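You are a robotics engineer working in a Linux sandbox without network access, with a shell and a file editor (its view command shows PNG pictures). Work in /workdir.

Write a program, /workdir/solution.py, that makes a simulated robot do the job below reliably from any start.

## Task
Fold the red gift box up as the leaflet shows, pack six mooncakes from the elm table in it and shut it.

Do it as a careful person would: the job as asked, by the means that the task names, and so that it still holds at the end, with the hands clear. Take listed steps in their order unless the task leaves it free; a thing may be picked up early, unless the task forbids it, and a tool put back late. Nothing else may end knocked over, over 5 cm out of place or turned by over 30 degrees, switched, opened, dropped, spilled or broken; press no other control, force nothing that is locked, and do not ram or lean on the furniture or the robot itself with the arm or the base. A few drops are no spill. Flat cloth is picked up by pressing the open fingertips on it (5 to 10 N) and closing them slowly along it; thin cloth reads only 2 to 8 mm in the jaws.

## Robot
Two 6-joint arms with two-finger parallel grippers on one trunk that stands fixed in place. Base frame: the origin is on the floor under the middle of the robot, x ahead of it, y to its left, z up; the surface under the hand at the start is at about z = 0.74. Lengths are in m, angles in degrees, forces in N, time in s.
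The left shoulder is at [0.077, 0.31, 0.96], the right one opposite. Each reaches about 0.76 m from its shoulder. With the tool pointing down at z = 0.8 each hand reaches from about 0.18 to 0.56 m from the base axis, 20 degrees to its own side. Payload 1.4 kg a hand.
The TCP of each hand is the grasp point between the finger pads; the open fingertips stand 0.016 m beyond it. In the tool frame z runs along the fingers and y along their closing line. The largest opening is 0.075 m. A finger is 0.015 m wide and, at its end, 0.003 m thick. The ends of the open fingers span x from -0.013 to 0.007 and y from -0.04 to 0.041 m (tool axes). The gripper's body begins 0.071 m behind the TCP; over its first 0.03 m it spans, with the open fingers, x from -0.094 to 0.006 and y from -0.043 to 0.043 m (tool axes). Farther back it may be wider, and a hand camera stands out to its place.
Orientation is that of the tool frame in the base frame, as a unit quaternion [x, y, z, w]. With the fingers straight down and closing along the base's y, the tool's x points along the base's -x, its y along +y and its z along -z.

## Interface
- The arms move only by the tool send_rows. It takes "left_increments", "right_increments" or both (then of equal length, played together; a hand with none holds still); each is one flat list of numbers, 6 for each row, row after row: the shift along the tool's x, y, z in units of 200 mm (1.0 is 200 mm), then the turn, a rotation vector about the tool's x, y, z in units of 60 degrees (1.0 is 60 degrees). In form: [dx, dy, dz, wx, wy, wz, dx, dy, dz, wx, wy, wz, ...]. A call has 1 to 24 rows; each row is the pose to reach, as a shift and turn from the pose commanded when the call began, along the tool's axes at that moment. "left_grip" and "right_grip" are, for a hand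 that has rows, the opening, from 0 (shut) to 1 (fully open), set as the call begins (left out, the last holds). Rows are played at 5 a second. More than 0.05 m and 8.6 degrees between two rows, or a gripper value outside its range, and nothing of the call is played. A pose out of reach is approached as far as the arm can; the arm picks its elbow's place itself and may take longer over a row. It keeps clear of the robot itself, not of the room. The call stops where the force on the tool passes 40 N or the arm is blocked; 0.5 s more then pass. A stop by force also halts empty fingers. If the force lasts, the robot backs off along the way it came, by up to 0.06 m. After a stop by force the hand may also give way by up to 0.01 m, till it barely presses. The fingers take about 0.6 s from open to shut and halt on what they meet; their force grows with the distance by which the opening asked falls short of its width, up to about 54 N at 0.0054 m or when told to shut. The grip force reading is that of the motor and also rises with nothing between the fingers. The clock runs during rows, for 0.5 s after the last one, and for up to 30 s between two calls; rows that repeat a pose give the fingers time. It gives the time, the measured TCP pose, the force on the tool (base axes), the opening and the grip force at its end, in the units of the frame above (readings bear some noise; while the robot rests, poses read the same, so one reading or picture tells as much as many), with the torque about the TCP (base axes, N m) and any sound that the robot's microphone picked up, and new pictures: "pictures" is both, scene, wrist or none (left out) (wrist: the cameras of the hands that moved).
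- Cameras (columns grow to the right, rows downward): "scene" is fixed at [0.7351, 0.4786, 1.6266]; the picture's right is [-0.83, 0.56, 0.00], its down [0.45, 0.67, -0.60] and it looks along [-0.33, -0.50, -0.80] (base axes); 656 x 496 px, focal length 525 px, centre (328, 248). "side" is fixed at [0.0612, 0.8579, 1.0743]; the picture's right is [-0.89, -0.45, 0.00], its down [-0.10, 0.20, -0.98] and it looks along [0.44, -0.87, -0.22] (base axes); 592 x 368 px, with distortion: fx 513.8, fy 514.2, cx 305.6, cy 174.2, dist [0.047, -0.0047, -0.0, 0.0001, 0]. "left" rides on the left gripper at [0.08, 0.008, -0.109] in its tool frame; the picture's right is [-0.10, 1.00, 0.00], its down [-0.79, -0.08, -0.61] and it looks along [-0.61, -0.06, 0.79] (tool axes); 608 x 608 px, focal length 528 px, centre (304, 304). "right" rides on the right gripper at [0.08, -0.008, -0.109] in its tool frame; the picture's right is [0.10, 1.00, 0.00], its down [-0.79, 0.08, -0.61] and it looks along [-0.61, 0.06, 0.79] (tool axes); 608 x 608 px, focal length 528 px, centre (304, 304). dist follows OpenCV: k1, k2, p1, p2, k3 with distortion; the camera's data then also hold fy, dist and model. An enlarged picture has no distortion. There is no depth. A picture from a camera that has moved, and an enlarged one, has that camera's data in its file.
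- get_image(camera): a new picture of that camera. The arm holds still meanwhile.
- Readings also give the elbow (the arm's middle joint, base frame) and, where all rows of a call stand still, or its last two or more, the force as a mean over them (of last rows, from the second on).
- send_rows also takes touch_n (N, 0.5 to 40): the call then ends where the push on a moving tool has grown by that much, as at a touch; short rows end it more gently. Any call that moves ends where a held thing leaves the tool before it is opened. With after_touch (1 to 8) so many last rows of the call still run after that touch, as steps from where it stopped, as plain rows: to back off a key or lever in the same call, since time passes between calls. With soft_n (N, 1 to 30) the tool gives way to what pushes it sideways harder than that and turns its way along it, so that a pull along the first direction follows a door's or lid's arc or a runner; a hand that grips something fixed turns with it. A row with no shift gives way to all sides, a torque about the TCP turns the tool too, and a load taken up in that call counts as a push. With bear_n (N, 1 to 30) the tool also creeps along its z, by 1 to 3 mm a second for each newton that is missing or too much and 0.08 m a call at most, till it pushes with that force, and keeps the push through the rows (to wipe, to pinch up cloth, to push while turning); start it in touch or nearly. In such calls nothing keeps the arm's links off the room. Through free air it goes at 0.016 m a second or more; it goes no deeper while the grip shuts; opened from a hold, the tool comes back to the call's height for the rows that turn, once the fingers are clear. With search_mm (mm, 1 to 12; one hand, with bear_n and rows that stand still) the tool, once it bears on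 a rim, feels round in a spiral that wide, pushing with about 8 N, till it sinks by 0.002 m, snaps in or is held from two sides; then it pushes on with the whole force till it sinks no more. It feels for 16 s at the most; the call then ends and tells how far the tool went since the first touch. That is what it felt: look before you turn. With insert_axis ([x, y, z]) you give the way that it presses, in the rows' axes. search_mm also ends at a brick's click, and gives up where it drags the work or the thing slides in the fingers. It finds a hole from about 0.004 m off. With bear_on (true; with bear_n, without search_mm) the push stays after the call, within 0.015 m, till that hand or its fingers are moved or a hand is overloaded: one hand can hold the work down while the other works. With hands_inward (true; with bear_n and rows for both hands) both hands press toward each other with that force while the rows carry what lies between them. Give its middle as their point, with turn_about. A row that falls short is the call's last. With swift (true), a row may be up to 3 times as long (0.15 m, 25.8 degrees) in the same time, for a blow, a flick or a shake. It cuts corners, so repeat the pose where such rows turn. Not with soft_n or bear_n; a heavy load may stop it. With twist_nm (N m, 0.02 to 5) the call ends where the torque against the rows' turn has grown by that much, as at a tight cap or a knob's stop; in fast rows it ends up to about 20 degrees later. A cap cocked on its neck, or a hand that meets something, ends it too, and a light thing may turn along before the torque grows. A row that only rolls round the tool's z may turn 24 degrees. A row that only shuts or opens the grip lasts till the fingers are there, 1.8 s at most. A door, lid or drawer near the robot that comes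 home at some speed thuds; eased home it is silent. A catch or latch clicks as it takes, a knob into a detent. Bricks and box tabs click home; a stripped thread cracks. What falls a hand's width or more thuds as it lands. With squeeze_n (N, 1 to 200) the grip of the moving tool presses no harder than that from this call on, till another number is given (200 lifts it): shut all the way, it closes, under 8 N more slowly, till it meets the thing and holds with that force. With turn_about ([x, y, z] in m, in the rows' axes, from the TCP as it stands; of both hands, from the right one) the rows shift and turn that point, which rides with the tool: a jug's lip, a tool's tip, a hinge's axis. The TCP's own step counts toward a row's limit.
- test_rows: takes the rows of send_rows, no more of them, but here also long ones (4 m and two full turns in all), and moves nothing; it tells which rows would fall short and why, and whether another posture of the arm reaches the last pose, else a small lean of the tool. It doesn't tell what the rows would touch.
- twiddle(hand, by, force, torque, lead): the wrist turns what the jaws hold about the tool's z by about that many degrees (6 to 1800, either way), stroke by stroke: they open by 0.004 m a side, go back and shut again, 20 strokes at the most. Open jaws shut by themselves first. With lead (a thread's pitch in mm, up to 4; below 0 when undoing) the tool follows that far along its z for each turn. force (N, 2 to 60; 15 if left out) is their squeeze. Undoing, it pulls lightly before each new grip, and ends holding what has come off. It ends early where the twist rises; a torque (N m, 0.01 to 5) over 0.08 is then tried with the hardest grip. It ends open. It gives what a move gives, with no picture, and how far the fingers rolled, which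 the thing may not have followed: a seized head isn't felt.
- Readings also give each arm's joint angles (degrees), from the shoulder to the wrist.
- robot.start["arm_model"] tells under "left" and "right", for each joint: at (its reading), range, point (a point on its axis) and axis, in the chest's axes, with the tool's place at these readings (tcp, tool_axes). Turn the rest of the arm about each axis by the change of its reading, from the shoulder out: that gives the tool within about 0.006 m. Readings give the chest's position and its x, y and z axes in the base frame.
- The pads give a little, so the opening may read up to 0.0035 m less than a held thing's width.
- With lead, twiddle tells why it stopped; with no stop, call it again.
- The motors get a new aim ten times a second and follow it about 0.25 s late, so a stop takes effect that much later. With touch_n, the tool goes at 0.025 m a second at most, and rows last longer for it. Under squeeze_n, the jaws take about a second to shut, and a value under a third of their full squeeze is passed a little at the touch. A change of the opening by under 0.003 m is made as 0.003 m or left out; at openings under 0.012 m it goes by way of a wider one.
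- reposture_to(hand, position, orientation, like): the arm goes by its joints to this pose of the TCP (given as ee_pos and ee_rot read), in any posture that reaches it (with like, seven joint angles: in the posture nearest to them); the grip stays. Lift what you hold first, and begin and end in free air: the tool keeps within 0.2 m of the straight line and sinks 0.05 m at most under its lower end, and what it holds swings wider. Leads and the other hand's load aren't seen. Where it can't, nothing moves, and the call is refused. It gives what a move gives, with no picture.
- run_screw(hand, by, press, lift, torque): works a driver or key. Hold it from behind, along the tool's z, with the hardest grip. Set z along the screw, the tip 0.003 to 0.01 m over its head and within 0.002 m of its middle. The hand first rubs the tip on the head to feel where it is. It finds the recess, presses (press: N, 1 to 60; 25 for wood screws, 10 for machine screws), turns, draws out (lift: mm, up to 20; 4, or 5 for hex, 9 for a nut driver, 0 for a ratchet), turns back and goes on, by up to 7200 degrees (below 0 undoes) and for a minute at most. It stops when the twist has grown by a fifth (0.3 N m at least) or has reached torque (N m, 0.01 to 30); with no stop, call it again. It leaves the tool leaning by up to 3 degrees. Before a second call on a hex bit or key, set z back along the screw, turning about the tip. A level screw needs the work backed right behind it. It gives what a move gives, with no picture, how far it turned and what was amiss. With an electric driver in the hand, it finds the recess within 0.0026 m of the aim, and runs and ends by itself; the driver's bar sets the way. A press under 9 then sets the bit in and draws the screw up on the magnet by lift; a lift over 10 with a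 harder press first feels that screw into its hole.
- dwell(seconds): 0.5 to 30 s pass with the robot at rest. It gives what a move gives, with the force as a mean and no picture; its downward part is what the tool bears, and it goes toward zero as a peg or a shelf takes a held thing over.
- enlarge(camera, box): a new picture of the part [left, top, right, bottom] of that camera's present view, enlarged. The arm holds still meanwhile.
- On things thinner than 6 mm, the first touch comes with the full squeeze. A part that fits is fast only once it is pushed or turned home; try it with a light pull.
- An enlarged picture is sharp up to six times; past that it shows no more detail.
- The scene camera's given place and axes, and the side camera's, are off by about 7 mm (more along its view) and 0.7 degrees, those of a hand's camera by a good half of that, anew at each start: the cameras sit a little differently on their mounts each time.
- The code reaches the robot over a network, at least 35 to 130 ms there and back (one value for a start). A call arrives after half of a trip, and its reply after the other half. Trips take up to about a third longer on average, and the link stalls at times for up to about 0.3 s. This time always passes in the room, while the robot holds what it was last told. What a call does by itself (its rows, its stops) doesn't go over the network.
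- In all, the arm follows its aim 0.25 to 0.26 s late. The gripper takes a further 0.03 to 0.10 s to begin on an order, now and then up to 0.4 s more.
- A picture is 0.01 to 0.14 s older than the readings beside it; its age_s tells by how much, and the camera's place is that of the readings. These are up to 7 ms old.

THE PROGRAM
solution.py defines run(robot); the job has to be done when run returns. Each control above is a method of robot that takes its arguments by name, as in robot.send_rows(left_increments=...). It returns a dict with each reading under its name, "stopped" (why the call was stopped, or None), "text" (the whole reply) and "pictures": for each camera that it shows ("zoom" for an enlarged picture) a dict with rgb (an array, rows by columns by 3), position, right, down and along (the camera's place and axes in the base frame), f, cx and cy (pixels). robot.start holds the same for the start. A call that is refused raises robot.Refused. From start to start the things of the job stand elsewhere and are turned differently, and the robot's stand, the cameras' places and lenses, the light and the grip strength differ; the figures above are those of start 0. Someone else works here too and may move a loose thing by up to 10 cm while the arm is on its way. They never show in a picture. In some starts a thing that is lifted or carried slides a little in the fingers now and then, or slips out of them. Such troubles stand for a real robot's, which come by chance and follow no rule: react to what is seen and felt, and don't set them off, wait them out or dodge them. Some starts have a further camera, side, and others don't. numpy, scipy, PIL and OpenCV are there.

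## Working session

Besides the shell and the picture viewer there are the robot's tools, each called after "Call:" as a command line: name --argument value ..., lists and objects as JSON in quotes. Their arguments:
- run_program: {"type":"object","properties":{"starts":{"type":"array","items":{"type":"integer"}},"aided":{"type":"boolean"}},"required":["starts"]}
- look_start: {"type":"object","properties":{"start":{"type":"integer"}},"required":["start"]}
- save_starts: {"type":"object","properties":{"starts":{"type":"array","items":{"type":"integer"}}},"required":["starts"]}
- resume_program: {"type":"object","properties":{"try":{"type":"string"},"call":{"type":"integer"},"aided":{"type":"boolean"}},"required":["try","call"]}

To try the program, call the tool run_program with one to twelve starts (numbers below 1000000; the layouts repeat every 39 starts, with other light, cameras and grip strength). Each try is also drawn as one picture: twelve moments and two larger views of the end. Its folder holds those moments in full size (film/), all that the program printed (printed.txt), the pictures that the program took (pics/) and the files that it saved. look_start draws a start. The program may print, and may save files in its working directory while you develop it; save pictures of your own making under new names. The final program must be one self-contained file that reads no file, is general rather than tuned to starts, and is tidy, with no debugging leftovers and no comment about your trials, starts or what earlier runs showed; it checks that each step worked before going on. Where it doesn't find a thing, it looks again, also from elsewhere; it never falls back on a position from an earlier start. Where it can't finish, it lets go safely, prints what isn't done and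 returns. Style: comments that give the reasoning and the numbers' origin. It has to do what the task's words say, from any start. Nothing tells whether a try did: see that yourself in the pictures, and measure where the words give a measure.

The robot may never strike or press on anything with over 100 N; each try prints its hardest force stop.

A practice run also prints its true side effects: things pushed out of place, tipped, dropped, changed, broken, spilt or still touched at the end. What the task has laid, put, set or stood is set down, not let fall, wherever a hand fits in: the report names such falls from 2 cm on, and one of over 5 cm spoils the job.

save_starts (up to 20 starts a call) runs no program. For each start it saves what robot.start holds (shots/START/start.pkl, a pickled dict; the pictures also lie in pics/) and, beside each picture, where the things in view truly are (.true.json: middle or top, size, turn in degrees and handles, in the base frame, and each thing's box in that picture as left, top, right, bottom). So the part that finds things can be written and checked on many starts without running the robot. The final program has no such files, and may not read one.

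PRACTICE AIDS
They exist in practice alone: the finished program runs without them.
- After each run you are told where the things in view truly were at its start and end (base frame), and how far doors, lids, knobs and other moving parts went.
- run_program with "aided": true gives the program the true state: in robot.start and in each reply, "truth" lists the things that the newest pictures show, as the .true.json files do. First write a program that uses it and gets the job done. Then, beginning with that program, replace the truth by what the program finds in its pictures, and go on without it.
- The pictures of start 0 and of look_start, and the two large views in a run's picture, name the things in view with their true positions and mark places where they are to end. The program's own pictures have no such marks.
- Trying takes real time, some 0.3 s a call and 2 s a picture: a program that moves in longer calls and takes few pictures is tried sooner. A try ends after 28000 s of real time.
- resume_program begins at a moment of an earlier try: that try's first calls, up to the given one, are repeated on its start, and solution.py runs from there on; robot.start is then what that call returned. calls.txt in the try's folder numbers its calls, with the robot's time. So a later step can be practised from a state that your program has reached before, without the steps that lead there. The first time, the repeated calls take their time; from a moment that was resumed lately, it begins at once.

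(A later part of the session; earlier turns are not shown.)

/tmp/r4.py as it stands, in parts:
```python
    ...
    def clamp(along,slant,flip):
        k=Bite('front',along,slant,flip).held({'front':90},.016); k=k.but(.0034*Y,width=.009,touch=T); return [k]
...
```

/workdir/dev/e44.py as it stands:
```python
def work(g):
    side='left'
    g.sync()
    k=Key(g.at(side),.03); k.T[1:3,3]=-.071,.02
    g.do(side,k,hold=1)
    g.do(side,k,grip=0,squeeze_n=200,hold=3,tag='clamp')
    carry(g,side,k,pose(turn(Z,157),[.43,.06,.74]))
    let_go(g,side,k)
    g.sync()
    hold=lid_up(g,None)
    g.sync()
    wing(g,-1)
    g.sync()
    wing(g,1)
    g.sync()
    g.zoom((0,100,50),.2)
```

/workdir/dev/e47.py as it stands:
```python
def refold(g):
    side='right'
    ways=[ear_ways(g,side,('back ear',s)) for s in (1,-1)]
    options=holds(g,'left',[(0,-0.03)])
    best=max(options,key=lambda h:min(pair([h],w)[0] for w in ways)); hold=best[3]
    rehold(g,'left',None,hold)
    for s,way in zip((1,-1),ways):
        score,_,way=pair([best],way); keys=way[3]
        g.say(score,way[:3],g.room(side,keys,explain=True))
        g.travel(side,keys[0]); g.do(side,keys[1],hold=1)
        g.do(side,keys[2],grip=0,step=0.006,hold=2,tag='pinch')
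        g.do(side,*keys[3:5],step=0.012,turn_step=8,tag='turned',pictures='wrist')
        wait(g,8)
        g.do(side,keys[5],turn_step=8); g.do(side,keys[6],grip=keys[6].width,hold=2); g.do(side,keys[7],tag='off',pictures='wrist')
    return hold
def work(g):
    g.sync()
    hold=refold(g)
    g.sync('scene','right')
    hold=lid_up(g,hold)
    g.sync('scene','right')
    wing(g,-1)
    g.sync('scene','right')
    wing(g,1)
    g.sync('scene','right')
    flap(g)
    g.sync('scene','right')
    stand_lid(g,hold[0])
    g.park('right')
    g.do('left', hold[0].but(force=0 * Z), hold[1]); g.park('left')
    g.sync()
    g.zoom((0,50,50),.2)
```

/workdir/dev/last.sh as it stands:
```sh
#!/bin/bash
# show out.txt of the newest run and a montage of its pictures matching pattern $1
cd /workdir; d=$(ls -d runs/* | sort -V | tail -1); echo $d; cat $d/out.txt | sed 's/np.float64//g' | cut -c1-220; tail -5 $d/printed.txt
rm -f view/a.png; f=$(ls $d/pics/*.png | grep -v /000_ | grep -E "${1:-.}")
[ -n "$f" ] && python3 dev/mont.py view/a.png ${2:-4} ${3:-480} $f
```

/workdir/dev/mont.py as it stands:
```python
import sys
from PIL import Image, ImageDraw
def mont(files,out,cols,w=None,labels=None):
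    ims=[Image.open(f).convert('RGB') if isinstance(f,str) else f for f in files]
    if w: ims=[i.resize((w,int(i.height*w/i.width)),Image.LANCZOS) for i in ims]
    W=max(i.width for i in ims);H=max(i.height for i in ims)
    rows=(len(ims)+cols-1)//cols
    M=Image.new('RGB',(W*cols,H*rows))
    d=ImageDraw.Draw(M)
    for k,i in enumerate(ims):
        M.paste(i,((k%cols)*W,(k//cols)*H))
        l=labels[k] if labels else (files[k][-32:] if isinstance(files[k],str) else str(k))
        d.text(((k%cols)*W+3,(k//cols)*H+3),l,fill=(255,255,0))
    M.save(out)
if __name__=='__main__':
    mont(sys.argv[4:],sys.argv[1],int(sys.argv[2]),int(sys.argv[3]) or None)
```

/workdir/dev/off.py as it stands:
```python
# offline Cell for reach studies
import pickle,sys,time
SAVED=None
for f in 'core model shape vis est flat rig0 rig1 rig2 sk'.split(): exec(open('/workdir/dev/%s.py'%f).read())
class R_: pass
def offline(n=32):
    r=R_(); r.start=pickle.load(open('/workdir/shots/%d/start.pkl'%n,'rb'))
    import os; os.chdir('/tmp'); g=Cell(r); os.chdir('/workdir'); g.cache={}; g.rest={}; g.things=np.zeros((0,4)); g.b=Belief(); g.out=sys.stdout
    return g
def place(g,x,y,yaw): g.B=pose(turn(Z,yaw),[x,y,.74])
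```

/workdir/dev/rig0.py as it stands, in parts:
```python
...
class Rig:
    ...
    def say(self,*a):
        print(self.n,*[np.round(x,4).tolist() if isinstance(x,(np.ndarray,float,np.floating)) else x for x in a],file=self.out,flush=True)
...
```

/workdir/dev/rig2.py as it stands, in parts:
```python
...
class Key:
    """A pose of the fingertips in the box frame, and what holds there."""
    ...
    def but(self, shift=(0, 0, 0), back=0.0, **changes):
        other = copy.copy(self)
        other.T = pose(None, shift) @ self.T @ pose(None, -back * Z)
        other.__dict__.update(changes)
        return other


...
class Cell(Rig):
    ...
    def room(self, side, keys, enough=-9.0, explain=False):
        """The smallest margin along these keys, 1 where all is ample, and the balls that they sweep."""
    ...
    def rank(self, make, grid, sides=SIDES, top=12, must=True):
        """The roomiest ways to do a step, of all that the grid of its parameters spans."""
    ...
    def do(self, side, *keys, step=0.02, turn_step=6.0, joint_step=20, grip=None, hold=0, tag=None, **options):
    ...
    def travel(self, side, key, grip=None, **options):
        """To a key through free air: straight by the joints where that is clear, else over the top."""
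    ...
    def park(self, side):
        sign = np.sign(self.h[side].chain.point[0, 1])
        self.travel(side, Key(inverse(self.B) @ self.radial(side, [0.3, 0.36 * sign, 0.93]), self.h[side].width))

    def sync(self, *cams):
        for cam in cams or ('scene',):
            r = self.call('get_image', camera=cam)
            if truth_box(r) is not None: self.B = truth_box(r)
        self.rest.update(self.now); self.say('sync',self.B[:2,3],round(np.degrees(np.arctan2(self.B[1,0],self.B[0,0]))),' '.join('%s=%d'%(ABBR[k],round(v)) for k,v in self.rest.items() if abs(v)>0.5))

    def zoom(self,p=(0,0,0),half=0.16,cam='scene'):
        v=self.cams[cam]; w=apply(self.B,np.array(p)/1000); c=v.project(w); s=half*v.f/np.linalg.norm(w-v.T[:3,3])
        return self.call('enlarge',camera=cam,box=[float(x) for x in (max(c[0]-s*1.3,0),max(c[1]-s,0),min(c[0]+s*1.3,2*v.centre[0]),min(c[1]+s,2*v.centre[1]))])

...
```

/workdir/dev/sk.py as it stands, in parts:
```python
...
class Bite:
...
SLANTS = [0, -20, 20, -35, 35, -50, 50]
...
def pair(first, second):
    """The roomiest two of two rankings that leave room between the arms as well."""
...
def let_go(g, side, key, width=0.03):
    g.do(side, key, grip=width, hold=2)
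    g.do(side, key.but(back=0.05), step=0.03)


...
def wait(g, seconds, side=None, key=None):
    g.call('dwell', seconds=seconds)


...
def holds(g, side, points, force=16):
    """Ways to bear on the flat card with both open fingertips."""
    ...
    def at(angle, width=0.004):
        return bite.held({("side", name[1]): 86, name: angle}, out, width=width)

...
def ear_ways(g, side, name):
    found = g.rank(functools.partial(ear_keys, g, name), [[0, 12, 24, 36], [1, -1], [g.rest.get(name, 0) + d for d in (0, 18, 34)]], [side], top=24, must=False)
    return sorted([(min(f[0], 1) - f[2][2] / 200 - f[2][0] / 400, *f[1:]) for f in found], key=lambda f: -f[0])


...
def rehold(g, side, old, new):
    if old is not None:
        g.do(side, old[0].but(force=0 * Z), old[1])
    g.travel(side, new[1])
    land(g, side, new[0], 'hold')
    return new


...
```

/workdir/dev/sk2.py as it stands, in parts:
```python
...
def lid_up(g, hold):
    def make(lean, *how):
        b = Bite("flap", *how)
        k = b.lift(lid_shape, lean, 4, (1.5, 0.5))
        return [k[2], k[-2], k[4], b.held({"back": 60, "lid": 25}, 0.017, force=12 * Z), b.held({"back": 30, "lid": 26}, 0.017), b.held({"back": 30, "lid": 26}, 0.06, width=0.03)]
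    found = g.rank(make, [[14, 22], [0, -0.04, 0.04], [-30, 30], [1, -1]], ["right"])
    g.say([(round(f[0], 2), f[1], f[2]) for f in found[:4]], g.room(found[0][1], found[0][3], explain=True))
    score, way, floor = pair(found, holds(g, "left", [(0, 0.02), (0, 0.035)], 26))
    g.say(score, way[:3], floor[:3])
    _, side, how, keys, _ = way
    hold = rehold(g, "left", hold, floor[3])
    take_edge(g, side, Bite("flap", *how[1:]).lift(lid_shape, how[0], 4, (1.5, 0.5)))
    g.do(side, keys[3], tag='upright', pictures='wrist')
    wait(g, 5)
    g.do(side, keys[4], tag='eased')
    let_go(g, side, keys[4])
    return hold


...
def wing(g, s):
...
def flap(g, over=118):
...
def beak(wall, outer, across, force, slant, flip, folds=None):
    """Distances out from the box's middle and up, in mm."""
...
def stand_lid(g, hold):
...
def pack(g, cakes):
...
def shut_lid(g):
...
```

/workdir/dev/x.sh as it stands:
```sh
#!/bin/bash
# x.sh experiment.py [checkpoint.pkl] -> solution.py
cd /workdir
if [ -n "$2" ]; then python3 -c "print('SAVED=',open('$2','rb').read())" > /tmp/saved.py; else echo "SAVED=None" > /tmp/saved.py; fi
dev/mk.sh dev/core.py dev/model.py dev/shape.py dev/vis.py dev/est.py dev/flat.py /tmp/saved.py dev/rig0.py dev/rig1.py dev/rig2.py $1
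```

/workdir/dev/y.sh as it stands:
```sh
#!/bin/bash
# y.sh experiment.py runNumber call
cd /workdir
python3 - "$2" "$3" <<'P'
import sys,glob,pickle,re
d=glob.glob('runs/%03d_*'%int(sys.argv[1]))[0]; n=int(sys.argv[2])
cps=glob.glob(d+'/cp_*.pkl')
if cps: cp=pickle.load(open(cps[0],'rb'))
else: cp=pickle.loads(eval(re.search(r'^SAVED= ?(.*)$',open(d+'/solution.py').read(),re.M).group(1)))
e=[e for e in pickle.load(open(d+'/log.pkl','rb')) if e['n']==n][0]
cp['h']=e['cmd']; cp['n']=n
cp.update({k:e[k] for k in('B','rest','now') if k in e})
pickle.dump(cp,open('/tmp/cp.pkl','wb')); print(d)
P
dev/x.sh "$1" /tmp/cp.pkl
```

```bash
cd /workdir; dev/last.sh 'zoom' 1 700 | sed 's/ fw=[0-9]*//; s/ iw=[0-9]*//; s/ wt=[0-9]*//; s/ [lr]fe=[0-9]*//g'
```

```text
runs/077_start32
182 sync [0.428, 0.059] 157 rbe=76 rs=89 ls=91 llw=1 lbe=75
184 hold l err [-15, 2, 19] F [-2, 2, -21] w 59 0 box [-16, 1] -1 (1, 0) lbe=75 ls=91 rbe=76 rs=90
184 -0.0088 (0.62, 'right', [0, 1, 76.0]) ((2.14), ('joints', 4))
187 pinch r err [0, -8, 3] F [0, 0, 0] w 2 60 box [-15, 0] -2 (0, 0) ls=91 rbe=77 rs=90
188 SHORT ['row 6 (row 6: the arm would meet the other arm; short by 0.002 m and 5.0 degrees)']
189 real 52 cpu 5
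189 checkpoint end call 189
```

```bash
cd /workdir; python3 - <<'E'
s=open('dev/e47.py').read()
a=s.index("    options=holds"); b=s.index("    for s,way")
s=s[:a]+'''    def clamp(*how):
        k=beak("front",(83,26),(24,0),(0,0),*how); return [k,k.but(.04*Z)]
    best=max(g.rank(clamp,[SLANTS,[1,-1]],['left']),key=lambda h:min(pair([h],w)[0] for w in ways)); hold=best[3]
    g.travel('left',hold[1]); g.do('left',hold[0],hold=1); g.do('left',hold[0],grip=0,hold=3,tag='clamp')
'''+s[b:]
s=s.replace("    return hold\ndef work","    let_go(g,'left',hold[0],.024)\n    return None\ndef work")
open('dev/e47.py','w').write(s)
E
dev/y.sh "dev/sk.py dev/sk2.py dev/e47.py" 74 181
```

```text
runs/074_start32
```

Call:
resume_program --try "074_start32" --call 181 --aided true

```text
start 32: the program ran to its end; ended at 447 s after 9 calls; force stops 0; side effects: cake box front is still touched; cake box inner is still touched; cake box right back ear is still touched; picture: runs/078_start32/film.png
truly, at the start (base frame, m): red gift box middle [0.422, 0.037, 0.741], turned -179.0 degrees; mooncake middle [0.487, -0.297, 0.753], turned -10.0 degrees; red gift box inside top [0.422, 0.035, 0.743], turned -179.0 degrees; mooncake middle [0.638, -0.2, 0.753], turned 44.0 degrees; mooncake middle [0.501, 0.286, 0.753], turned -73.0 degrees; mooncake middle [0.642, 0.145, 0.753], turned 20.0 degrees; mooncake middle [0.407, -0.313, 0.753], turned -39.0 degrees; mooncake middle [0.353, 0.274, 0.753], turned -104.0 degrees; red gift box right lid wing middle [0.317, -0.152, 0.741], turned to 0.0 degrees (shut 90.0, open 0.0); red gift box right back ear middle [0.306, -0.059, 0.741], turned to 0.0 degrees (shut 90.0, open 0.0); red gift box lid middle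 [0.425, -0.147, 0.741], turned to 0.0 degrees (shut 90.0, open 0.0); red gift box back wall middle [0.423, -0.058, 0.741], turned to -0.0 degrees (shut 90.0, open 0.0); red gift box right side middle [0.305, 0.035, 0.741], turned to 0.0 degrees (shut 90.0, open 0.0); red gift box lid flap middle [0.426, -0.233, 0.741], turned to 0.0 degrees (shut 90.0, open 0.0); green lead middle [0.393, 0.445, 0.742]; wide green plug middle [0.372, 0.559, 0.744], turned -107.0 degrees
truly, at the end (base frame, m): red gift box middle [0.428, 0.058, 0.742], turned 157.0 degrees; mooncake middle [0.487, -0.297, 0.753], turned -10.0 degrees; red gift box inside top [0.427, 0.056, 0.743], turned 157.0 degrees; mooncake middle [0.646, -0.211, 0.753], turned 39.0 degrees; mooncake middle [0.501, 0.286, 0.753], turned -73.0 degrees; mooncake middle [0.642, 0.145, 0.753], turned 20.0 degrees; mooncake middle [0.407, -0.313, 0.753], turned -39.0 degrees; mooncake middle [0.353, 0.274, 0.753], turned -104.0 degrees; red gift box wall top middle [0.456, 0.123, 0.783], turned to 79.8 degrees (shut 90.0, open 0.0); red gift box right back ear middle [0.334, 0.026, 0.763], turned to 100.0 degrees (shut 90.0, open 0.0); red gift box inner wall middle [0.455, 0.12, 0.764], turned to 100.7 degrees (shut 90.0, open 0.0); red gift box front wall middle [0.457, 0.126, 0.762], turned to 89.6 degrees (shut 90.0, open 0.0); red gift box right side middle [0.339, 0.096, 0.762], turned to 88.6 degrees (shut 90.0, open 0.0); red gift box back wall middle [0.39, -0.029, 0.742], turned to -0.1 degrees (shut 90.0, open 0.0); red gift box left side middle [0.516, 0.02, 0.762], turned to 90.6 degrees (shut 90.0, open 0.0); red gift box right lid wing middle [0.255, -0.072, 0.742], turned to 0.2 degrees (shut 90.0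, open 0.0)
truly, parts that move: red gift box right lid wing turns from 90 (shut) to 0 (open) degrees: 0 at the start, 0 to 0.2 on the way, 0.2 at the end; red gift box right back ear turns from 90 (shut) to 0 (open) degrees: 0 at the start, 0 to 100 on the way, 100 at the end; red gift box lid turns from 90 (shut) to 0 (open) degrees: 0 at the start, 0 to 0 on the way, 0 at the end; red gift box back wall turns from 90 (shut) to 0 (open) degrees: -0 at the start, -0.1 to -0 on the way, -0.1 at the end; red gift box right side turns from 90 (shut) to 0 (open) degrees: 0 at the start, 0 to 88.7 on the way, 88.6 at the end; red gift box lid flap turns from 90 (shut) to 0 (open) degrees: 0 at the start, 0 to 0 on the way, 0 at the end; red gift box wall top turns from 90 (shut) to 0 (open) degrees: 80.3 at the start, 79.8 to 80.3 on the way, 79.8 at the end; red gift box inner wall turns from 90 (shut) to 0 (open) degrees: 98.5 at the start, 98.5 to 100.7 on the way, 100.7 at the end
```

```bash
cd /workdir; dev/last.sh 'zoom' 1 700 | sed 's/ fw=[0-9]*//; s/ iw=[0-9]*//; s/ wt=[0-9]*//; s/ [lr]fe=[0-9]*//g'
```

```text
runs/078_start32
182 sync [0.428, 0.059] 157 rbe=76 rs=89 ls=91 llw=1 lbe=75
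185 clamp l err [0, -1, 0] F [0, 0, 0] w 8 60 box [1, 1] 0 (0, 0) lbe=75 ls=91 rbe=76 rs=89
185 -0.0105 (0.62, 'right', [0, 1, 76.0]) ((2.14), ('joints', 4))
188 pinch r err [2, -2, -5] F [0, 1, 3] w 2 60 box [0, 1] 0 (1, 0) ls=91 rbe=77 rs=89
189 SHORT ['row 4 (row 4: the arm would meet the other arm; short by 0.002 m and 5.0 degrees)']
190 real 44 cpu 3
190 checkpoint end call 190
```

```bash
cd /workdir; python3 - <<'E'
s=open('dev/e47.py').read()
a=s.index("    def clamp"); b=s.index("    for s,way")
s=s[:a]+'''    best=max(holds(g,'right',[(0,.2),(0,.22)]),key=lambda h:min(pair([h],w)[0] for w in ways)); hold=best[3]
    g.say([pair([best],w)[0] for w in ways])
    rehold(g,'right',None,hold)
'''+s[b:]
s=s.replace("    let_go(g,'left',hold[0],.024)\n","    g.do('right',hold[0].but(force=0*Z),hold[1]); g.park('right')\n").replace("side='right'","side='left'")
open('dev/e47.py','w').write(s)
E
cat > /tmp/s2.py <<'E'
exec(open('/workdir/dev/off.py').read()); exec(open('/workdir/dev/sk2.py').read()); exec(open('/workdir/dev/e47.py').read())
g=offline(32)
g.rest={('side',1):88,('side',-1):88,'front':90,'rim':85,'inner':95,('front ear',1):90,('front ear',-1):90,('back ear',1):76,('back ear',-1):76}
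class Stop(Exception): pass
def no(*a,**k): raise Stop()
g.travel=no
place(g,.428,.059,157)
for s in (1,-1):
    w=ear_ways(g,'left',('back ear',s)); print([(round(f[0],2),f[2]) for f in w[:4]], g.room('left',w[0][3],explain=True))
try: refold(g)
except Stop: pass
E
python3 /tmp/s2.py| sed 's/np.float64//g'; dev/y.sh "dev/sk.py dev/sk2.py dev/e47.py" 74 181
```

```text
[(0.62, [0, 1, 76]), (0.59, [12, 1, 76]), (0.53, [0, 1, 94]), (0.5, [12, 1, 94])] ((2.18), ('joints', 4))
[(0.56, [24, 1, 76]), (0.53, [36, 1, 76]), (0.47, [24, 1, 94]), (0.44, [36, 1, 94])] ((1.47), ('joints', 4))
0 [0.53, 0.56]
runs/074_start32
```

Call:
resume_program --try "074_start32" --call 181 --aided true

```text
start 32: the program ran to its end; ended at 559 s after 54 calls; force stops 0; side effects: cake box is still touched; picture: runs/079_start32/film.png
truly, at the start (base frame, m): red gift box middle [0.422, 0.037, 0.741], turned -179.0 degrees; mooncake middle [0.487, -0.297, 0.753], turned -10.0 degrees; red gift box inside top [0.422, 0.035, 0.743], turned -179.0 degrees; mooncake middle [0.638, -0.2, 0.753], turned 44.0 degrees; mooncake middle [0.501, 0.286, 0.753], turned -73.0 degrees; mooncake middle [0.642, 0.145, 0.753], turned 20.0 degrees; mooncake middle [0.407, -0.313, 0.753], turned -39.0 degrees; mooncake middle [0.353, 0.274, 0.753], turned -104.0 degrees; red gift box right lid wing middle [0.317, -0.152, 0.741], turned to 0.0 degrees (shut 90.0, open 0.0); red gift box right back ear middle [0.306, -0.059, 0.741], turned to 0.0 degrees (shut 90.0, open 0.0); red gift box lid middle [0.425, -0.147, 0.741], turned to 0.0 degrees (shut 90.0, open 0.0); red gift box back wall middle [0.423, -0.058, 0.741], turned to -0.0 degrees (shut 90.0, open 0.0); red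 gift box right side middle [0.305, 0.035, 0.741], turned to 0.0 degrees (shut 90.0, open 0.0); red gift box lid flap middle [0.426, -0.233, 0.741], turned to 0.0 degrees (shut 90.0, open 0.0); green lead middle [0.393, 0.445, 0.742]; wide green plug middle [0.372, 0.559, 0.744], turned -107.0 degrees
truly, at the end (base frame, m): red gift box middle [0.43, 0.064, 0.741], turned 157.0 degrees; mooncake middle [0.487, -0.297, 0.753], turned -10.0 degrees; red gift box inside top [0.429, 0.063, 0.743], turned 157.0 degrees; mooncake middle [0.646, -0.211, 0.753], turned 39.0 degrees; mooncake middle [0.501, 0.286, 0.753], turned -73.0 degrees; mooncake middle [0.642, 0.145, 0.753], turned 20.0 degrees; mooncake middle [0.407, -0.313, 0.753], turned -39.0 degrees; mooncake middle [0.353, 0.274, 0.753], turned -104.0 degrees; red gift box back wall middle [0.394, -0.021, 0.752], turned to 31.0 degrees (shut 90.0, open 0.0); red gift box inner wall middle [0.456, 0.126, 0.764], turned to 98.5 degrees (shut 90.0, open 0.0); red gift box wall top middle [0.458, 0.13, 0.783], turned to 80.3 degrees (shut 90.0, open 0.0); red gift box front wall middle [0.459, 0.133, 0.762], turned to 89.4 degrees (shut 90.0, open 0.0); red gift box left back ear middle [0.469, -0.03, 0.762], turned to 87.5 degrees (shut 90.0, open 0.0); red gift box right back ear middle [0.334, 0.027, 0.762], turned to 87.1 degrees (shut 90.0, open 0.0); red gift box left side middle [0.519, 0.027, 0.762], turned to 90.6 degrees (shut 90.0, open 0.0); red gift box right side middle [0.341, 0.102, 0.762], turned to 88.6 degrees (shut 90.0, open 0.0)
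truly, parts that move: red gift box right lid wing turns from 90 (shut) to 0 (open) degrees: 0 at the start, 0 to 0.2 on the way, 0.2 at the end; red gift box right back ear turns from 90 (shut) to 0 (open) degrees: 0 at the start, 0 to 148.2 on the way, 87.1 at the end; red gift box lid turns from 90 (shut) to 0 (open) degrees: 0 at the start, 0 to 41.5 on the way, 41.5 at the end; red gift box back wall turns from 90 (shut) to 0 (open) degrees: -0 at the start, -4 to 65 on the way, 31 at the end; red gift box right side turns from 90 (shut) to 0 (open) degrees: 0 at the start, 0 to 88.9 on the way, 88.6 at the end; red gift box lid flap turns from 90 (shut) to 0 (open) degrees: 0 at the start, 0 to 19.9 on the way, 2.7 at the end; red gift box wall top turns from 90 (shut) to 0 (open) degrees: 80.3 at the start, 80.3 to 80.3 on the way, 80.3 at the end; red gift box inner wall turns from 90 (shut) to 0 (open) degrees: 98.5 at the start, 98.5 to 98.5 on the way, 98.5 at the end
```

```bash
cd /workdir; dev/last.sh 'zoom' 1 700 | sed 's/ fw=[0-9]*//; s/ iw=[0-9]*//; s/ wt=[0-9]*//; s/ [lr]fe=[0-9]*//g'
```

```text
runs/079_start32
182 sync [0.428, 0.059] 157 rbe=76 rs=89 ls=91 llw=1 lbe=75
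182 [0.53, 0.563]
184 hold r err [0, -6, -2] F [-1, 5, -12] w 60 0 box [1, -5] -1 (1, 0) llw=1 ls=91
184 0.53 (0.53, 'left', [0, 1, 94.0]) ((2.18), ('joints', 4))
187 pinch l err [-2, -4, 2] F [0, 1, -1] w 2 60 box [1, -5] 0 (2, 1) bw=1 lbe=75 llw=1 rbe=95 rs=89
188 turned l err [1, -7, 2] F [0, 2, -2] w 2 60 box [1, -5] 0 (1, 0) llw=1 rbe=148 rs=88
192 off l err [-1, -4, -3] F [0, 1, 1] w 22 0 box [1, -5] 0 (1, 0) lbe=75 llw=1 rbe=87 rs=89
192 0.563 (0.563, 'left', [24, 1, 75.4]) ((1.47), ('joints', 4))
195 pinch l err [4, -4, 2] F [-1, 1, -1] w 2 60 box [1, -5] 0 (4, 3) bw=3 lbe=74 llw=1 ls=91 rbe=87
196 turned l err [3, -6, 5] F [0, 2, -2] w 2 60 box [1, -5] 0 (2, 1) bw=-4 lbe=147 llw=1 ls=89 lid=3
200 off l err [-1, -1, -2] F [0, 0, 1] w 22 0 box [1, -5] -1 (1, 0) lbe=85 llw=1 ls=91 rbe=87
204 sync [0.429, 0.064] 156 rbe=87 rs=89 ls=91 llw=1 lbe=85
204 [((0.83), 'right', [14, -0.04, -30, 1]), ((0.82), 'right', [22, -0.04, -30, 1]), ((0.26), 'right', [14, 0, -30, 1]), ((0.25), 'right', [22, 0, -30, 1])] ((0.75), ('joints', 2))
204 0.5855 ((0.8251513559517832), 'right', [14, -0.04, -30, 1]) (1.2, 'left', [(0, 0.02), 30, -60, 0])
206 hold l err [6, 0, -4] F [0, 0, -25] w 60 0 box [0, 0] 0 (0, 0) lbe=85 ls=91 rbe=87 rs=89
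208 landed r err [-2, -2, 1] F [0, -1, -6] w 70 0 box [0, 0] 0 (0, 0) lbe=85 rbe=87 rs=89
209 touch r err [-1, 6, 0] F [1, -6, -5] w 70 3 box [0, 0] 0 (0, 0) lbe=85 rbe=87 rs=89
210 lift r err [-2, -3, -7] F [0, -3, 5] w 61 2 box [-1, 0] 1 (0, 0) bw=1 lbe=85 lid=2 rbe=87 rs=89
211 lift r err [-4, -5, -4] F [5, -1, 11] w 61 2 box [-1, 0] 1 (0, 0) bw=3 lbe=85 lid=3 rbe=87 rs=89
212 lift r err [-3, -4, -4] F [4, -2, 9] w 45 2 box [-1, -1] 1 (0, 0) bw=5 lbe=85 ls=91 lid=5 rbe=87
213 lift r err [-4, -5, -4] F [4, -2, 6] w 30 1 box [-1, -1] 1 (0, 0) bw=14 lbe=85 ls=91 lf=2 rbe=87 rs=89
214 lift r err [4, -5, -13] F [3, 1, 6] w 20 0 box [-1, -1] 1 (0, 0) bw=18 lbe=85 ls=91 lf=2 rbe=87 rs=89
215 lift r err [4, -7, -5] F [1, 0, 2] w 20 1 box [-1, -1] 1 (0, 0) bw=15 lbe=85 ls=91 lid=40 lf=2 rbe=87
216 pinch r err [3, -6, -5] F [1, 1, 3] w 2 60 box [-1, -1] 1 (0, 0) bw=13 lbe=85 ls=91 lid=42 lf=20 rbe=87
217 upright r err [2, -3, 0] F [0, 1, 12] w 2 60 box [-1, -1] 1 (0, 0) bw=64 lbe=88 ls=91 rbe=87 rs=89
219 eased r err [0, -3, -5] F [3, 6, 7] w 2 60 box [-1, 0] 1 (0, 0) bw=34 lbe=88 ls=91 lf=2 rbe=87 rs=89
223 sync [0.43, 0.064] 157 rbe=87 lid=42 bw=31 rs=89 lf=3 ls=91 llw=1 lbe=88
223 [((-0.83), [80, 1, 0, 31.0], (0.035)), ((-0.83), [80, 1, 0, 21.0], (0.036)), ((-0.83), [80, 1, 25, 31.0], (0.035)), ((-0.83), [80, 1, 25, 21.0], (0.036))] ((-0.76), ('flap', 4))
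225 round r err [0, 0, -2] F [0, 1, 1] w 30 0 box [0, 0] 0 (0, 0) bw=31 lbe=88 llw=1 ls=91 rbe=87
226 pinch r err [0, 0, -5] F [0, 1, 2] w 0 46 box [0, 0] 0 (0, 0) bw=31 lbe=88 llw=1 ls=91 rbe=87
227 turned r err [-1, -2, -7] F [1, 1, 3] w 0 46 box [0, 0] 0 (0, 0) bw=31 lbe=88 llw=1 ls=91 rbe=87
229 eased r err [0, -3, -3] F [0, 0, 1] w 0 46 box [0, 0] 0 (0, 0) bw=31 lbe=88 llw=1 ls=91 rbe=87
231 off r err [3, -3, -8] F [0, 1, 3] w 22 0 box [0, 0] 0 (0, 0) bw=31 lbe=88 ls=91 rbe=87 rs=89
233 sync [0.43, 0.064] 157 rbe=87 lid=42 bw=31 rs=89 lf=3 ls=91 llw=1 lbe=88
233 [((0.08), [65, -1, 0, 31.0], (0.007)), ((0.08), [65, -1, 0, 21.0], (0.007)), ((0.08), [65, -1, 25, 31.0], (0.007)), ((0.08), [65, -1, 25, 21.0], (0.007))] ((0.07), ('joints', 7))
234 SHORT ['row 8 (row 8: the arm would meet the other arm; short by 0.016 m and 6.0 degrees)']
235 real 366 cpu 10
235 checkpoint end call 235
```

```bash
cd /workdir
cat > dev/e48.py <<'E'
def fix(g,**k):
    g.now.update(k); g.sync('scene')
def work(g):
    fix(g,lid=22)
    hold=Key(g.at('left'),.06,-26*Z); hold.T[:3,3]=0,.02,.0045
    wing(g,-1)
    fix(g,lid=22)
    wing(g,1)
    fix(g,lid=23)
    flap(g)
    fix(g,lid=22)
    stand_lid(g,hold)
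    g.park('right')
    g.do('left', hold.but(force=0 * Z), hold.but(.06*Z,force=0*Z)); g.park('left')
    g.sync()
    g.zoom((0,50,50),.2)
E
dev/y.sh "dev/sk.py dev/sk2.py dev/e48.py" 79 221
```

```text
runs/079_start32
```

Call:
resume_program --try "079_start32" --call 221 --aided true

```text
start 32: the program ran to its end; ended at 644 s after 43 calls; force stops 0; side effects: none; picture: runs/080_start32/film.png
truly, at the start (base frame, m): red gift box middle [0.422, 0.037, 0.741], turned -179.0 degrees; mooncake middle [0.487, -0.297, 0.753], turned -10.0 degrees; red gift box inside top [0.422, 0.035, 0.743], turned -179.0 degrees; mooncake middle [0.638, -0.2, 0.753], turned 44.0 degrees; mooncake middle [0.501, 0.286, 0.753], turned -73.0 degrees; mooncake middle [0.642, 0.145, 0.753], turned 20.0 degrees; mooncake middle [0.407, -0.313, 0.753], turned -39.0 degrees; mooncake middle [0.353, 0.274, 0.753], turned -104.0 degrees; red gift box right lid wing middle [0.317, -0.152, 0.741], turned to 0.0 degrees (shut 90.0, open 0.0); red gift box right back ear middle [0.306, -0.059, 0.741], turned to 0.0 degrees (shut 90.0, open 0.0); red gift box lid middle [0.425, -0.147, 0.741], turned to 0.0 degrees (shut 90.0, open 0.0); red gift box back wall middle [0.423, -0.058, 0.741], turned to -0.0 degrees (shut 90.0, open 0.0); red gift box right side middle [0.305, 0.035, 0.741], turned to 0.0 degrees (shut 90.0, open 0.0); red gift box lid flap middle [0.426, -0.233, 0.741], turned to 0.0 degrees (shut 90.0, open 0.0); green lead middle [0.393, 0.445, 0.742]; wide green plug middle [0.372, 0.559, 0.744], turned -107.0 degrees
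truly, at the end (base frame, m): red gift box middle [0.433, 0.074, 0.741], turned 160.0 degrees; mooncake middle [0.487, -0.297, 0.753], turned -10.0 degrees; red gift box inside top [0.432, 0.072, 0.743], turned 160.0 degrees; mooncake middle [0.646, -0.211, 0.753], turned 39.0 degrees; mooncake middle [0.501, 0.286, 0.753], turned -73.0 degrees; mooncake middle [0.642, 0.145, 0.753], turned 20.0 degrees; mooncake middle [0.407, -0.313, 0.753], turned -39.0 degrees; mooncake middle [0.353, 0.274, 0.753], turned -104.0 degrees; green lead middle [0.393, 0.445, 0.742]; red gift box lid flap middle [0.362, -0.117, 0.887], turned to 10.5 degrees (shut 90.0, open 0.0); yellow lead middle [0.473, 0.445, 0.742]; red gift box wall top middle [0.458, 0.14, 0.783], turned to 80.4 degrees (shut 90.0, open 0.0); red gift box right side middle [0.342, 0.107, 0.762], turned to 88.6 degrees (shut 90.0, open 0.0); red gift box front wall middle [0.459, 0.143, 0.762], turned to 89.4 degrees (shut 90.0, open 0.0); wide yellow plug middle [0.452, 0.559, 0.744], turned -21.0 degrees; red gift box inner wall middle [0.456, 0.137, 0.764], turned to 98.5 degrees (shut 90.0, open 0.0)
truly, parts that move: red gift box right lid wing turns from 90 (shut) to 0 (open) degrees: 0 at the start, 0 to 143.9 on the way, 85.5 at the end; red gift box right back ear turns from 90 (shut) to 0 (open) degrees: 0 at the start, 0 to 148.2 on the way, 88.2 at the end; red gift box lid turns from 90 (shut) to 0 (open) degrees: 0 at the start, -9.6 to 41.5 on the way, 3.5 at the end; red gift box back wall turns from 90 (shut) to 0 (open) degrees: -0 at the start, -4 to 90.7 on the way, 45.7 at the end; red gift box right side turns from 90 (shut) to 0 (open) degrees: 0 at the start, 0 to 88.9 on the way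, 88.6 at the end; red gift box lid flap turns from 90 (shut) to 0 (open) degrees: 0 at the start, -0.8 to 19.9 on the way, 10.5 at the end; red gift box wall top turns from 90 (shut) to 0 (open) degrees: 80.3 at the start, 80.3 to 80.4 on the way, 80.4 at the end; red gift box inner wall turns from 90 (shut) to 0 (open) degrees: 98.5 at the start, 98.5 to 98.5 on the way, 98.5 at the end
```

```bash
cd /workdir; dev/last.sh 'zoom' 1 700 | sed 's/ fw=[0-9]*//; s/ iw=[0-9]*//; s/ wt=[0-9]*//; s/ [lr]fe=[0-9]*//g; s/ [lr]s=[0-9]*//g'
```

```text
runs/080_start32
222 sync [0.43, 0.064] 157 rbe=87 lid=22 bw=31 lf=3 llw=1 lbe=88
222 [((0.03), [65, 1, 0, 31.0], (0.069)), ((0.03), [65, 1, 0, 21.0], (0.074)), ((0.03), [65, 1, 0, 41.0], (0.036)), ((0.16), [65, 1, 50, 31.0], (0.069))] ((0.03), ('joints', 0))
224 round r err [1, 1, -9] F [0, 1, 2] w 30 0 box [0, 0] 0 (0, 0) bw=31 lbe=88 llw=1 rbe=87
225 pinch r err [1, -2, -6] F [0, 2, 2] w 2 60 box [0, 0] 0 (0, 0) bw=30 lbe=88 rbe=87
226 turned r err [5, -5, -6] F [0, 2, 3] w 2 60 box [0, 0] 0 (0, 0) bw=20 lbe=88 llw=146 lid=34 lf=-1
228 eased r err [1, -7, -1] F [0, 1, 1] w 2 60 box [0, 0] 0 (0, 0) bw=28 lbe=88 llw=87 rbe=87
230 off r err [2, -4, -7] F [0, 1, 3] w 22 0 box [0, 0] 0 (0, 0) bw=28 lbe=88 llw=87 rbe=87
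231 sync [0.43, 0.064] 157 rbe=87 lid=22 bw=28 llw=87 lbe=88
231 [((0.53), [65, -1, 50, 18.2], (0.079)), ((0.53), [65, -1, 50, 28.2], (0.074)), ((0.42), [55, -1, 50, 18.2], (0.064)), ((0.42), [55, -1, 50, 28.2], (0.059))] ((0.48), ('flap', 4))
233 round r err [0, 0, -5] F [2, 2, 4] w 45 0 box [0, 0] 0 (0, 0) bw=28 lbe=88 rbe=87
234 pinch r err [2, -2, -4] F [1, 1, 3] w 2 60 box [0, 0] 0 (0, 0) bw=25 lbe=88 rbe=87 rlw=49
235 turned r err [-1, -3, -5] F [-1, 3, 4] w 2 60 box [0, 0] 0 (0, 0) bw=19 lbe=88 lid=17 lf=2 rlw=143
237 eased r err [2, -3, -6] F [0, 2, 5] w 2 60 box [1, 0] 0 (0, 0) bw=20 lbe=88 rbe=87 rlw=87
239 off r err [0, -1, -8] F [0, 1, 5] w 22 0 box [1, 0] 0 (0, 0) bw=20 lbe=88 rbe=87 rlw=86
240 sync [0.429, 0.064] 157 rlw=86 rbe=87 lid=23 bw=20 lf=2 llw=87 lbe=88
240 [((0.48), [10, -0.04, -20, 1], (0.058)), ((0.24), [10, 0, -20, 1], (0.046)), ((0.07), [20, -0.04, -35, 1], (0.017)), ((0.07), [10, -0.04, -35, 1], (0.048))] ((0.43), ('joints', 5))
242 round r err [-5, 12, -7] F [0, -5, -3] w 30 2 box [0, -2] 0 (0, 0) lbe=87 lf=11 rbe=87
243 pinch r err [-7, 10, -5] F [0, -4, -2] w 0 44 box [0, -4] 1 (0, 0) lbe=87 lf=14 rbe=87
244 turned r err [2, 5, -8] F [0, 0, 1] w 0 44 box [1, -9] 3 (0, 0) bw=1 lbe=87 lid=9 lf=10 rbe=87
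246 eased r err [2, -2, -7] F [0, 0, 3] w 0 44 box [1, -9] 3 (0, 0) bw=5 lbe=87 rbe=87
249 sync [0.432, 0.073] 160 rlw=86 rbe=87 lid=22 bw=5 lf=10 llw=87 lbe=87
249 [((0.99), [0, 1], (0.015)), ((-0.02), [20, 1], (0.016)), ((-0.27), [-20, 1], (0.002)), ((-0.75), [35, 1], (0.016))] ((0.9), ('joints', 1))
251 under r err [2, -3, -5] F [0, 6, 4] w 0 45 box [0, 0] 0 (0, 0) bw=11 lbe=87 lid=15 lf=10 rbe=87
252 push r err [1, 0, -11] F [0, 7, 5] w 0 46 box [0, 0] 0 (0, 0) bw=37 lbe=87 lid=28 lf=10 rbe=87
252 push l err [6, -1, -4] F [0, 0, -25] w 60 0 box [0, 0] 0 (0, 0) bw=37 lbe=87 lid=28 lf=10 rbe=87
253 push r err [1, -1, -5] F [0, 2, 2] w 0 46 box [-1, 0] 0 (0, 0) bw=57 lbe=88 lid=37 lf=10 rbe=87
253 push l err [6, 0, -4] F [0, 1, -25] w 60 1 box [-1, 0] 0 (0, 0) bw=57 lbe=88 lid=37 lf=10 rbe=87
254 push r err [2, 2, -7] F [0, -1, 1] w 0 46 box [-1, 0] 0 (0, 0) bw=64 lbe=88 lid=32 rbe=87
254 push l err [6, 2, -4] F [0, 2, -25] w 60 0 box [-1, 0] 0 (0, 0) bw=64 lbe=88 lid=32 rbe=87
255 push r err [-1, -10, 10] F [0, -3, -1] w 0 46 box [-1, 0] 0 (0, 0) bw=82 lbe=89 lid=4 rbe=89
255 push l err [6, 3, -3] F [0, 4, -25] w 60 0 box [-1, 0] 0 (0, 0) bw=82 lbe=89 lid=4 rbe=89
256 push r err [-1, -6, 14] F [-1, -9, -4] w 0 46 box [-1, 0] 0 (0, 0) bw=91 lbe=91 lid=-10 rbe=91
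256 push l err [6, 3, -4] F [0, 4, -25] w 60 0 box [-1, 0] 0 (0, 0) bw=91 lbe=91 lid=-10 rbe=91
259 off r err [-2, -4, -7] F [0, 6, 5] w 0 46 box [-1, -1] 0 (0, 0) bw=50 lbe=88 lid=4 lf=10 rbe=88
259 off l err [6, -1, -4] F [0, 0, -25] w 60 0 box [-1, -1] 0 (0, 0) bw=50 lbe=88 lid=4 lf=10 rbe=88
263 sync [0.433, 0.074] 160 rlw=86 rbe=88 lid=4 bw=46 lf=10 llw=87 lbe=88
264 real 290 cpu 11
264 checkpoint end call 264
```

```bash
cd /workdir
cat > dev/e49.py <<'E'
def work(g):
    g.sync()
    cakes=[t['centre'] for t in g.last['truth'] if t['name']=='mooncake']
    def clamp(*how):
        k=beak("front",(83,26),(24,0),(0,0),*how); return [k,k.but(.04*Z)]
    hold=g.rank(clamp,[[0,20,35],[1,-1]],['left'])[0][3]
    g.travel('left',hold[1]); g.do('left',hold[0],hold=1); g.do('left',hold[0],grip=0,hold=3,tag='clamp')
    flap(g)
    let_go(g,'left',hold[0],.024)
    g.park('left'); g.park('right')
    g.sync()
    pack(g,cakes)
    g.sync()
    g.zoom((0,30,30),.15)
    shut_lid(g)
    g.sync()
    wait(g,10)
    g.sync()
    g.zoom((0,0,30),.13)
E
dev/y.sh "dev/sk.py dev/sk2.py dev/e49.py" 80 263
```

```text
runs/080_start32
```

Call:
resume_program --try "080_start32" --call 263 --aided true

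```text
start 32: the program ran to its end; ended at 891 s after 111 calls; force stops 0; side effects: none; picture: runs/081_start32/film.png
truly, at the start (base frame, m): red gift box middle [0.422, 0.037, 0.741], turned -179.0 degrees; mooncake middle [0.487, -0.297, 0.753], turned -10.0 degrees; red gift box inside top [0.422, 0.035, 0.743], turned -179.0 degrees; mooncake middle [0.638, -0.2, 0.753], turned 44.0 degrees; mooncake middle [0.501, 0.286, 0.753], turned -73.0 degrees; mooncake middle [0.642, 0.145, 0.753], turned 20.0 degrees; mooncake middle [0.407, -0.313, 0.753], turned -39.0 degrees; mooncake middle [0.353, 0.274, 0.753], turned -104.0 degrees; red gift box right lid wing middle [0.317, -0.152, 0.741], turned to 0.0 degrees (shut 90.0, open 0.0); red gift box right back ear middle [0.306, -0.059, 0.741], turned to 0.0 degrees (shut 90.0, open 0.0); red gift box lid middle [0.425, -0.147, 0.741], turned to 0.0 degrees (shut 90.0, open 0.0); red gift box back wall middle [0.423, -0.058, 0.741], turned to -0.0 degrees (shut 90.0, open 0.0); red gift box right side middle [0.305, 0.035, 0.741], turned to 0.0 degrees (shut 90.0, open 0.0); red gift box lid flap middle [0.426, -0.233, 0.741], turned to 0.0 degrees (shut 90.0, open 0.0); green lead middle [0.393, 0.445, 0.742]; wide green plug middle [0.372, 0.559, 0.744], turned -107.0 degrees
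truly, at the end (base frame, m): red gift box middle [0.462, 0.158, 0.741], turned 167.0 degrees; mooncake middle [0.506, 0.117, 0.756], turned -106.0 degrees; red gift box inside top [0.462, 0.156, 0.743], turned 167.0 degrees; mooncake middle [0.522, 0.163, 0.756], turned -2.0 degrees; mooncake middle [0.459, 0.126, 0.756], turned -96.0 degrees; mooncake middle [0.465, 0.174, 0.756], turned -159.0 degrees; mooncake middle [0.387, 0.149, 0.756], turned 146.0 degrees; mooncake middle [0.414, 0.188, 0.756], turned 64.0 degrees; green lead middle [0.393, 0.445, 0.742]; red gift box right side middle [0.368, 0.18, 0.762], turned to 88.7 degrees (shut 90.0, open 0.0); red gift box wall top middle [0.479, 0.227, 0.783], turned to 81.8 degrees (shut 90.0, open 0.0); yellow lead middle [0.473, 0.445, 0.742]; red gift box front wall middle [0.479, 0.23, 0.762], turned to 89.3 degrees (shut 90.0, open 0.0); red gift box inner wall middle [0.478, 0.223, 0.763], turned to 97.1 degrees (shut 90.0, open 0.0); red gift box right back ear middle [0.374, 0.105, 0.762], turned to 88.1 degrees (shut 90.0, open 0.0); wide yellow plug middle [0.452, 0.559, 0.744], turned -21.0 degrees
truly, parts that move: red gift box right lid wing turns from 90 (shut) to 0 (open) degrees: 0 at the start, 0 to 143.9 on the way, 85.4 at the end; red gift box right back ear turns from 90 (shut) to 0 (open) degrees: 0 at the start, 0 to 94.3 on the way, 88.1 at the end; red gift box lid turns from 90 (shut) to 0 (open) degrees: 0 at the start, -9.6 to 37 on the way, 2 at the end; red gift box back wall turns from 90 (shut) to 0 (open) degrees: -0 at the start, -0 to 90.8 on the way, 45.4 at the end; red gift box right side turns from 90 (shut) to 0 (open) degrees: 0 at the start, 0 to 88.7 on the way, 88.7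 at the end; red gift box lid flap turns from 90 (shut) to 0 (open) degrees: 0 at the start, -0.8 to 123.4 on the way, 72.6 at the end; red gift box inner wall turns from 90 (shut) to 0 (open) degrees: 98.5 at the start, 97.1 to 100.6 on the way, 97.1 at the end; red gift box wall top turns from 90 (shut) to 0 (open) degrees: 80.3 at the start, 79.8 to 81.8 on the way, 81.8 at the end
```

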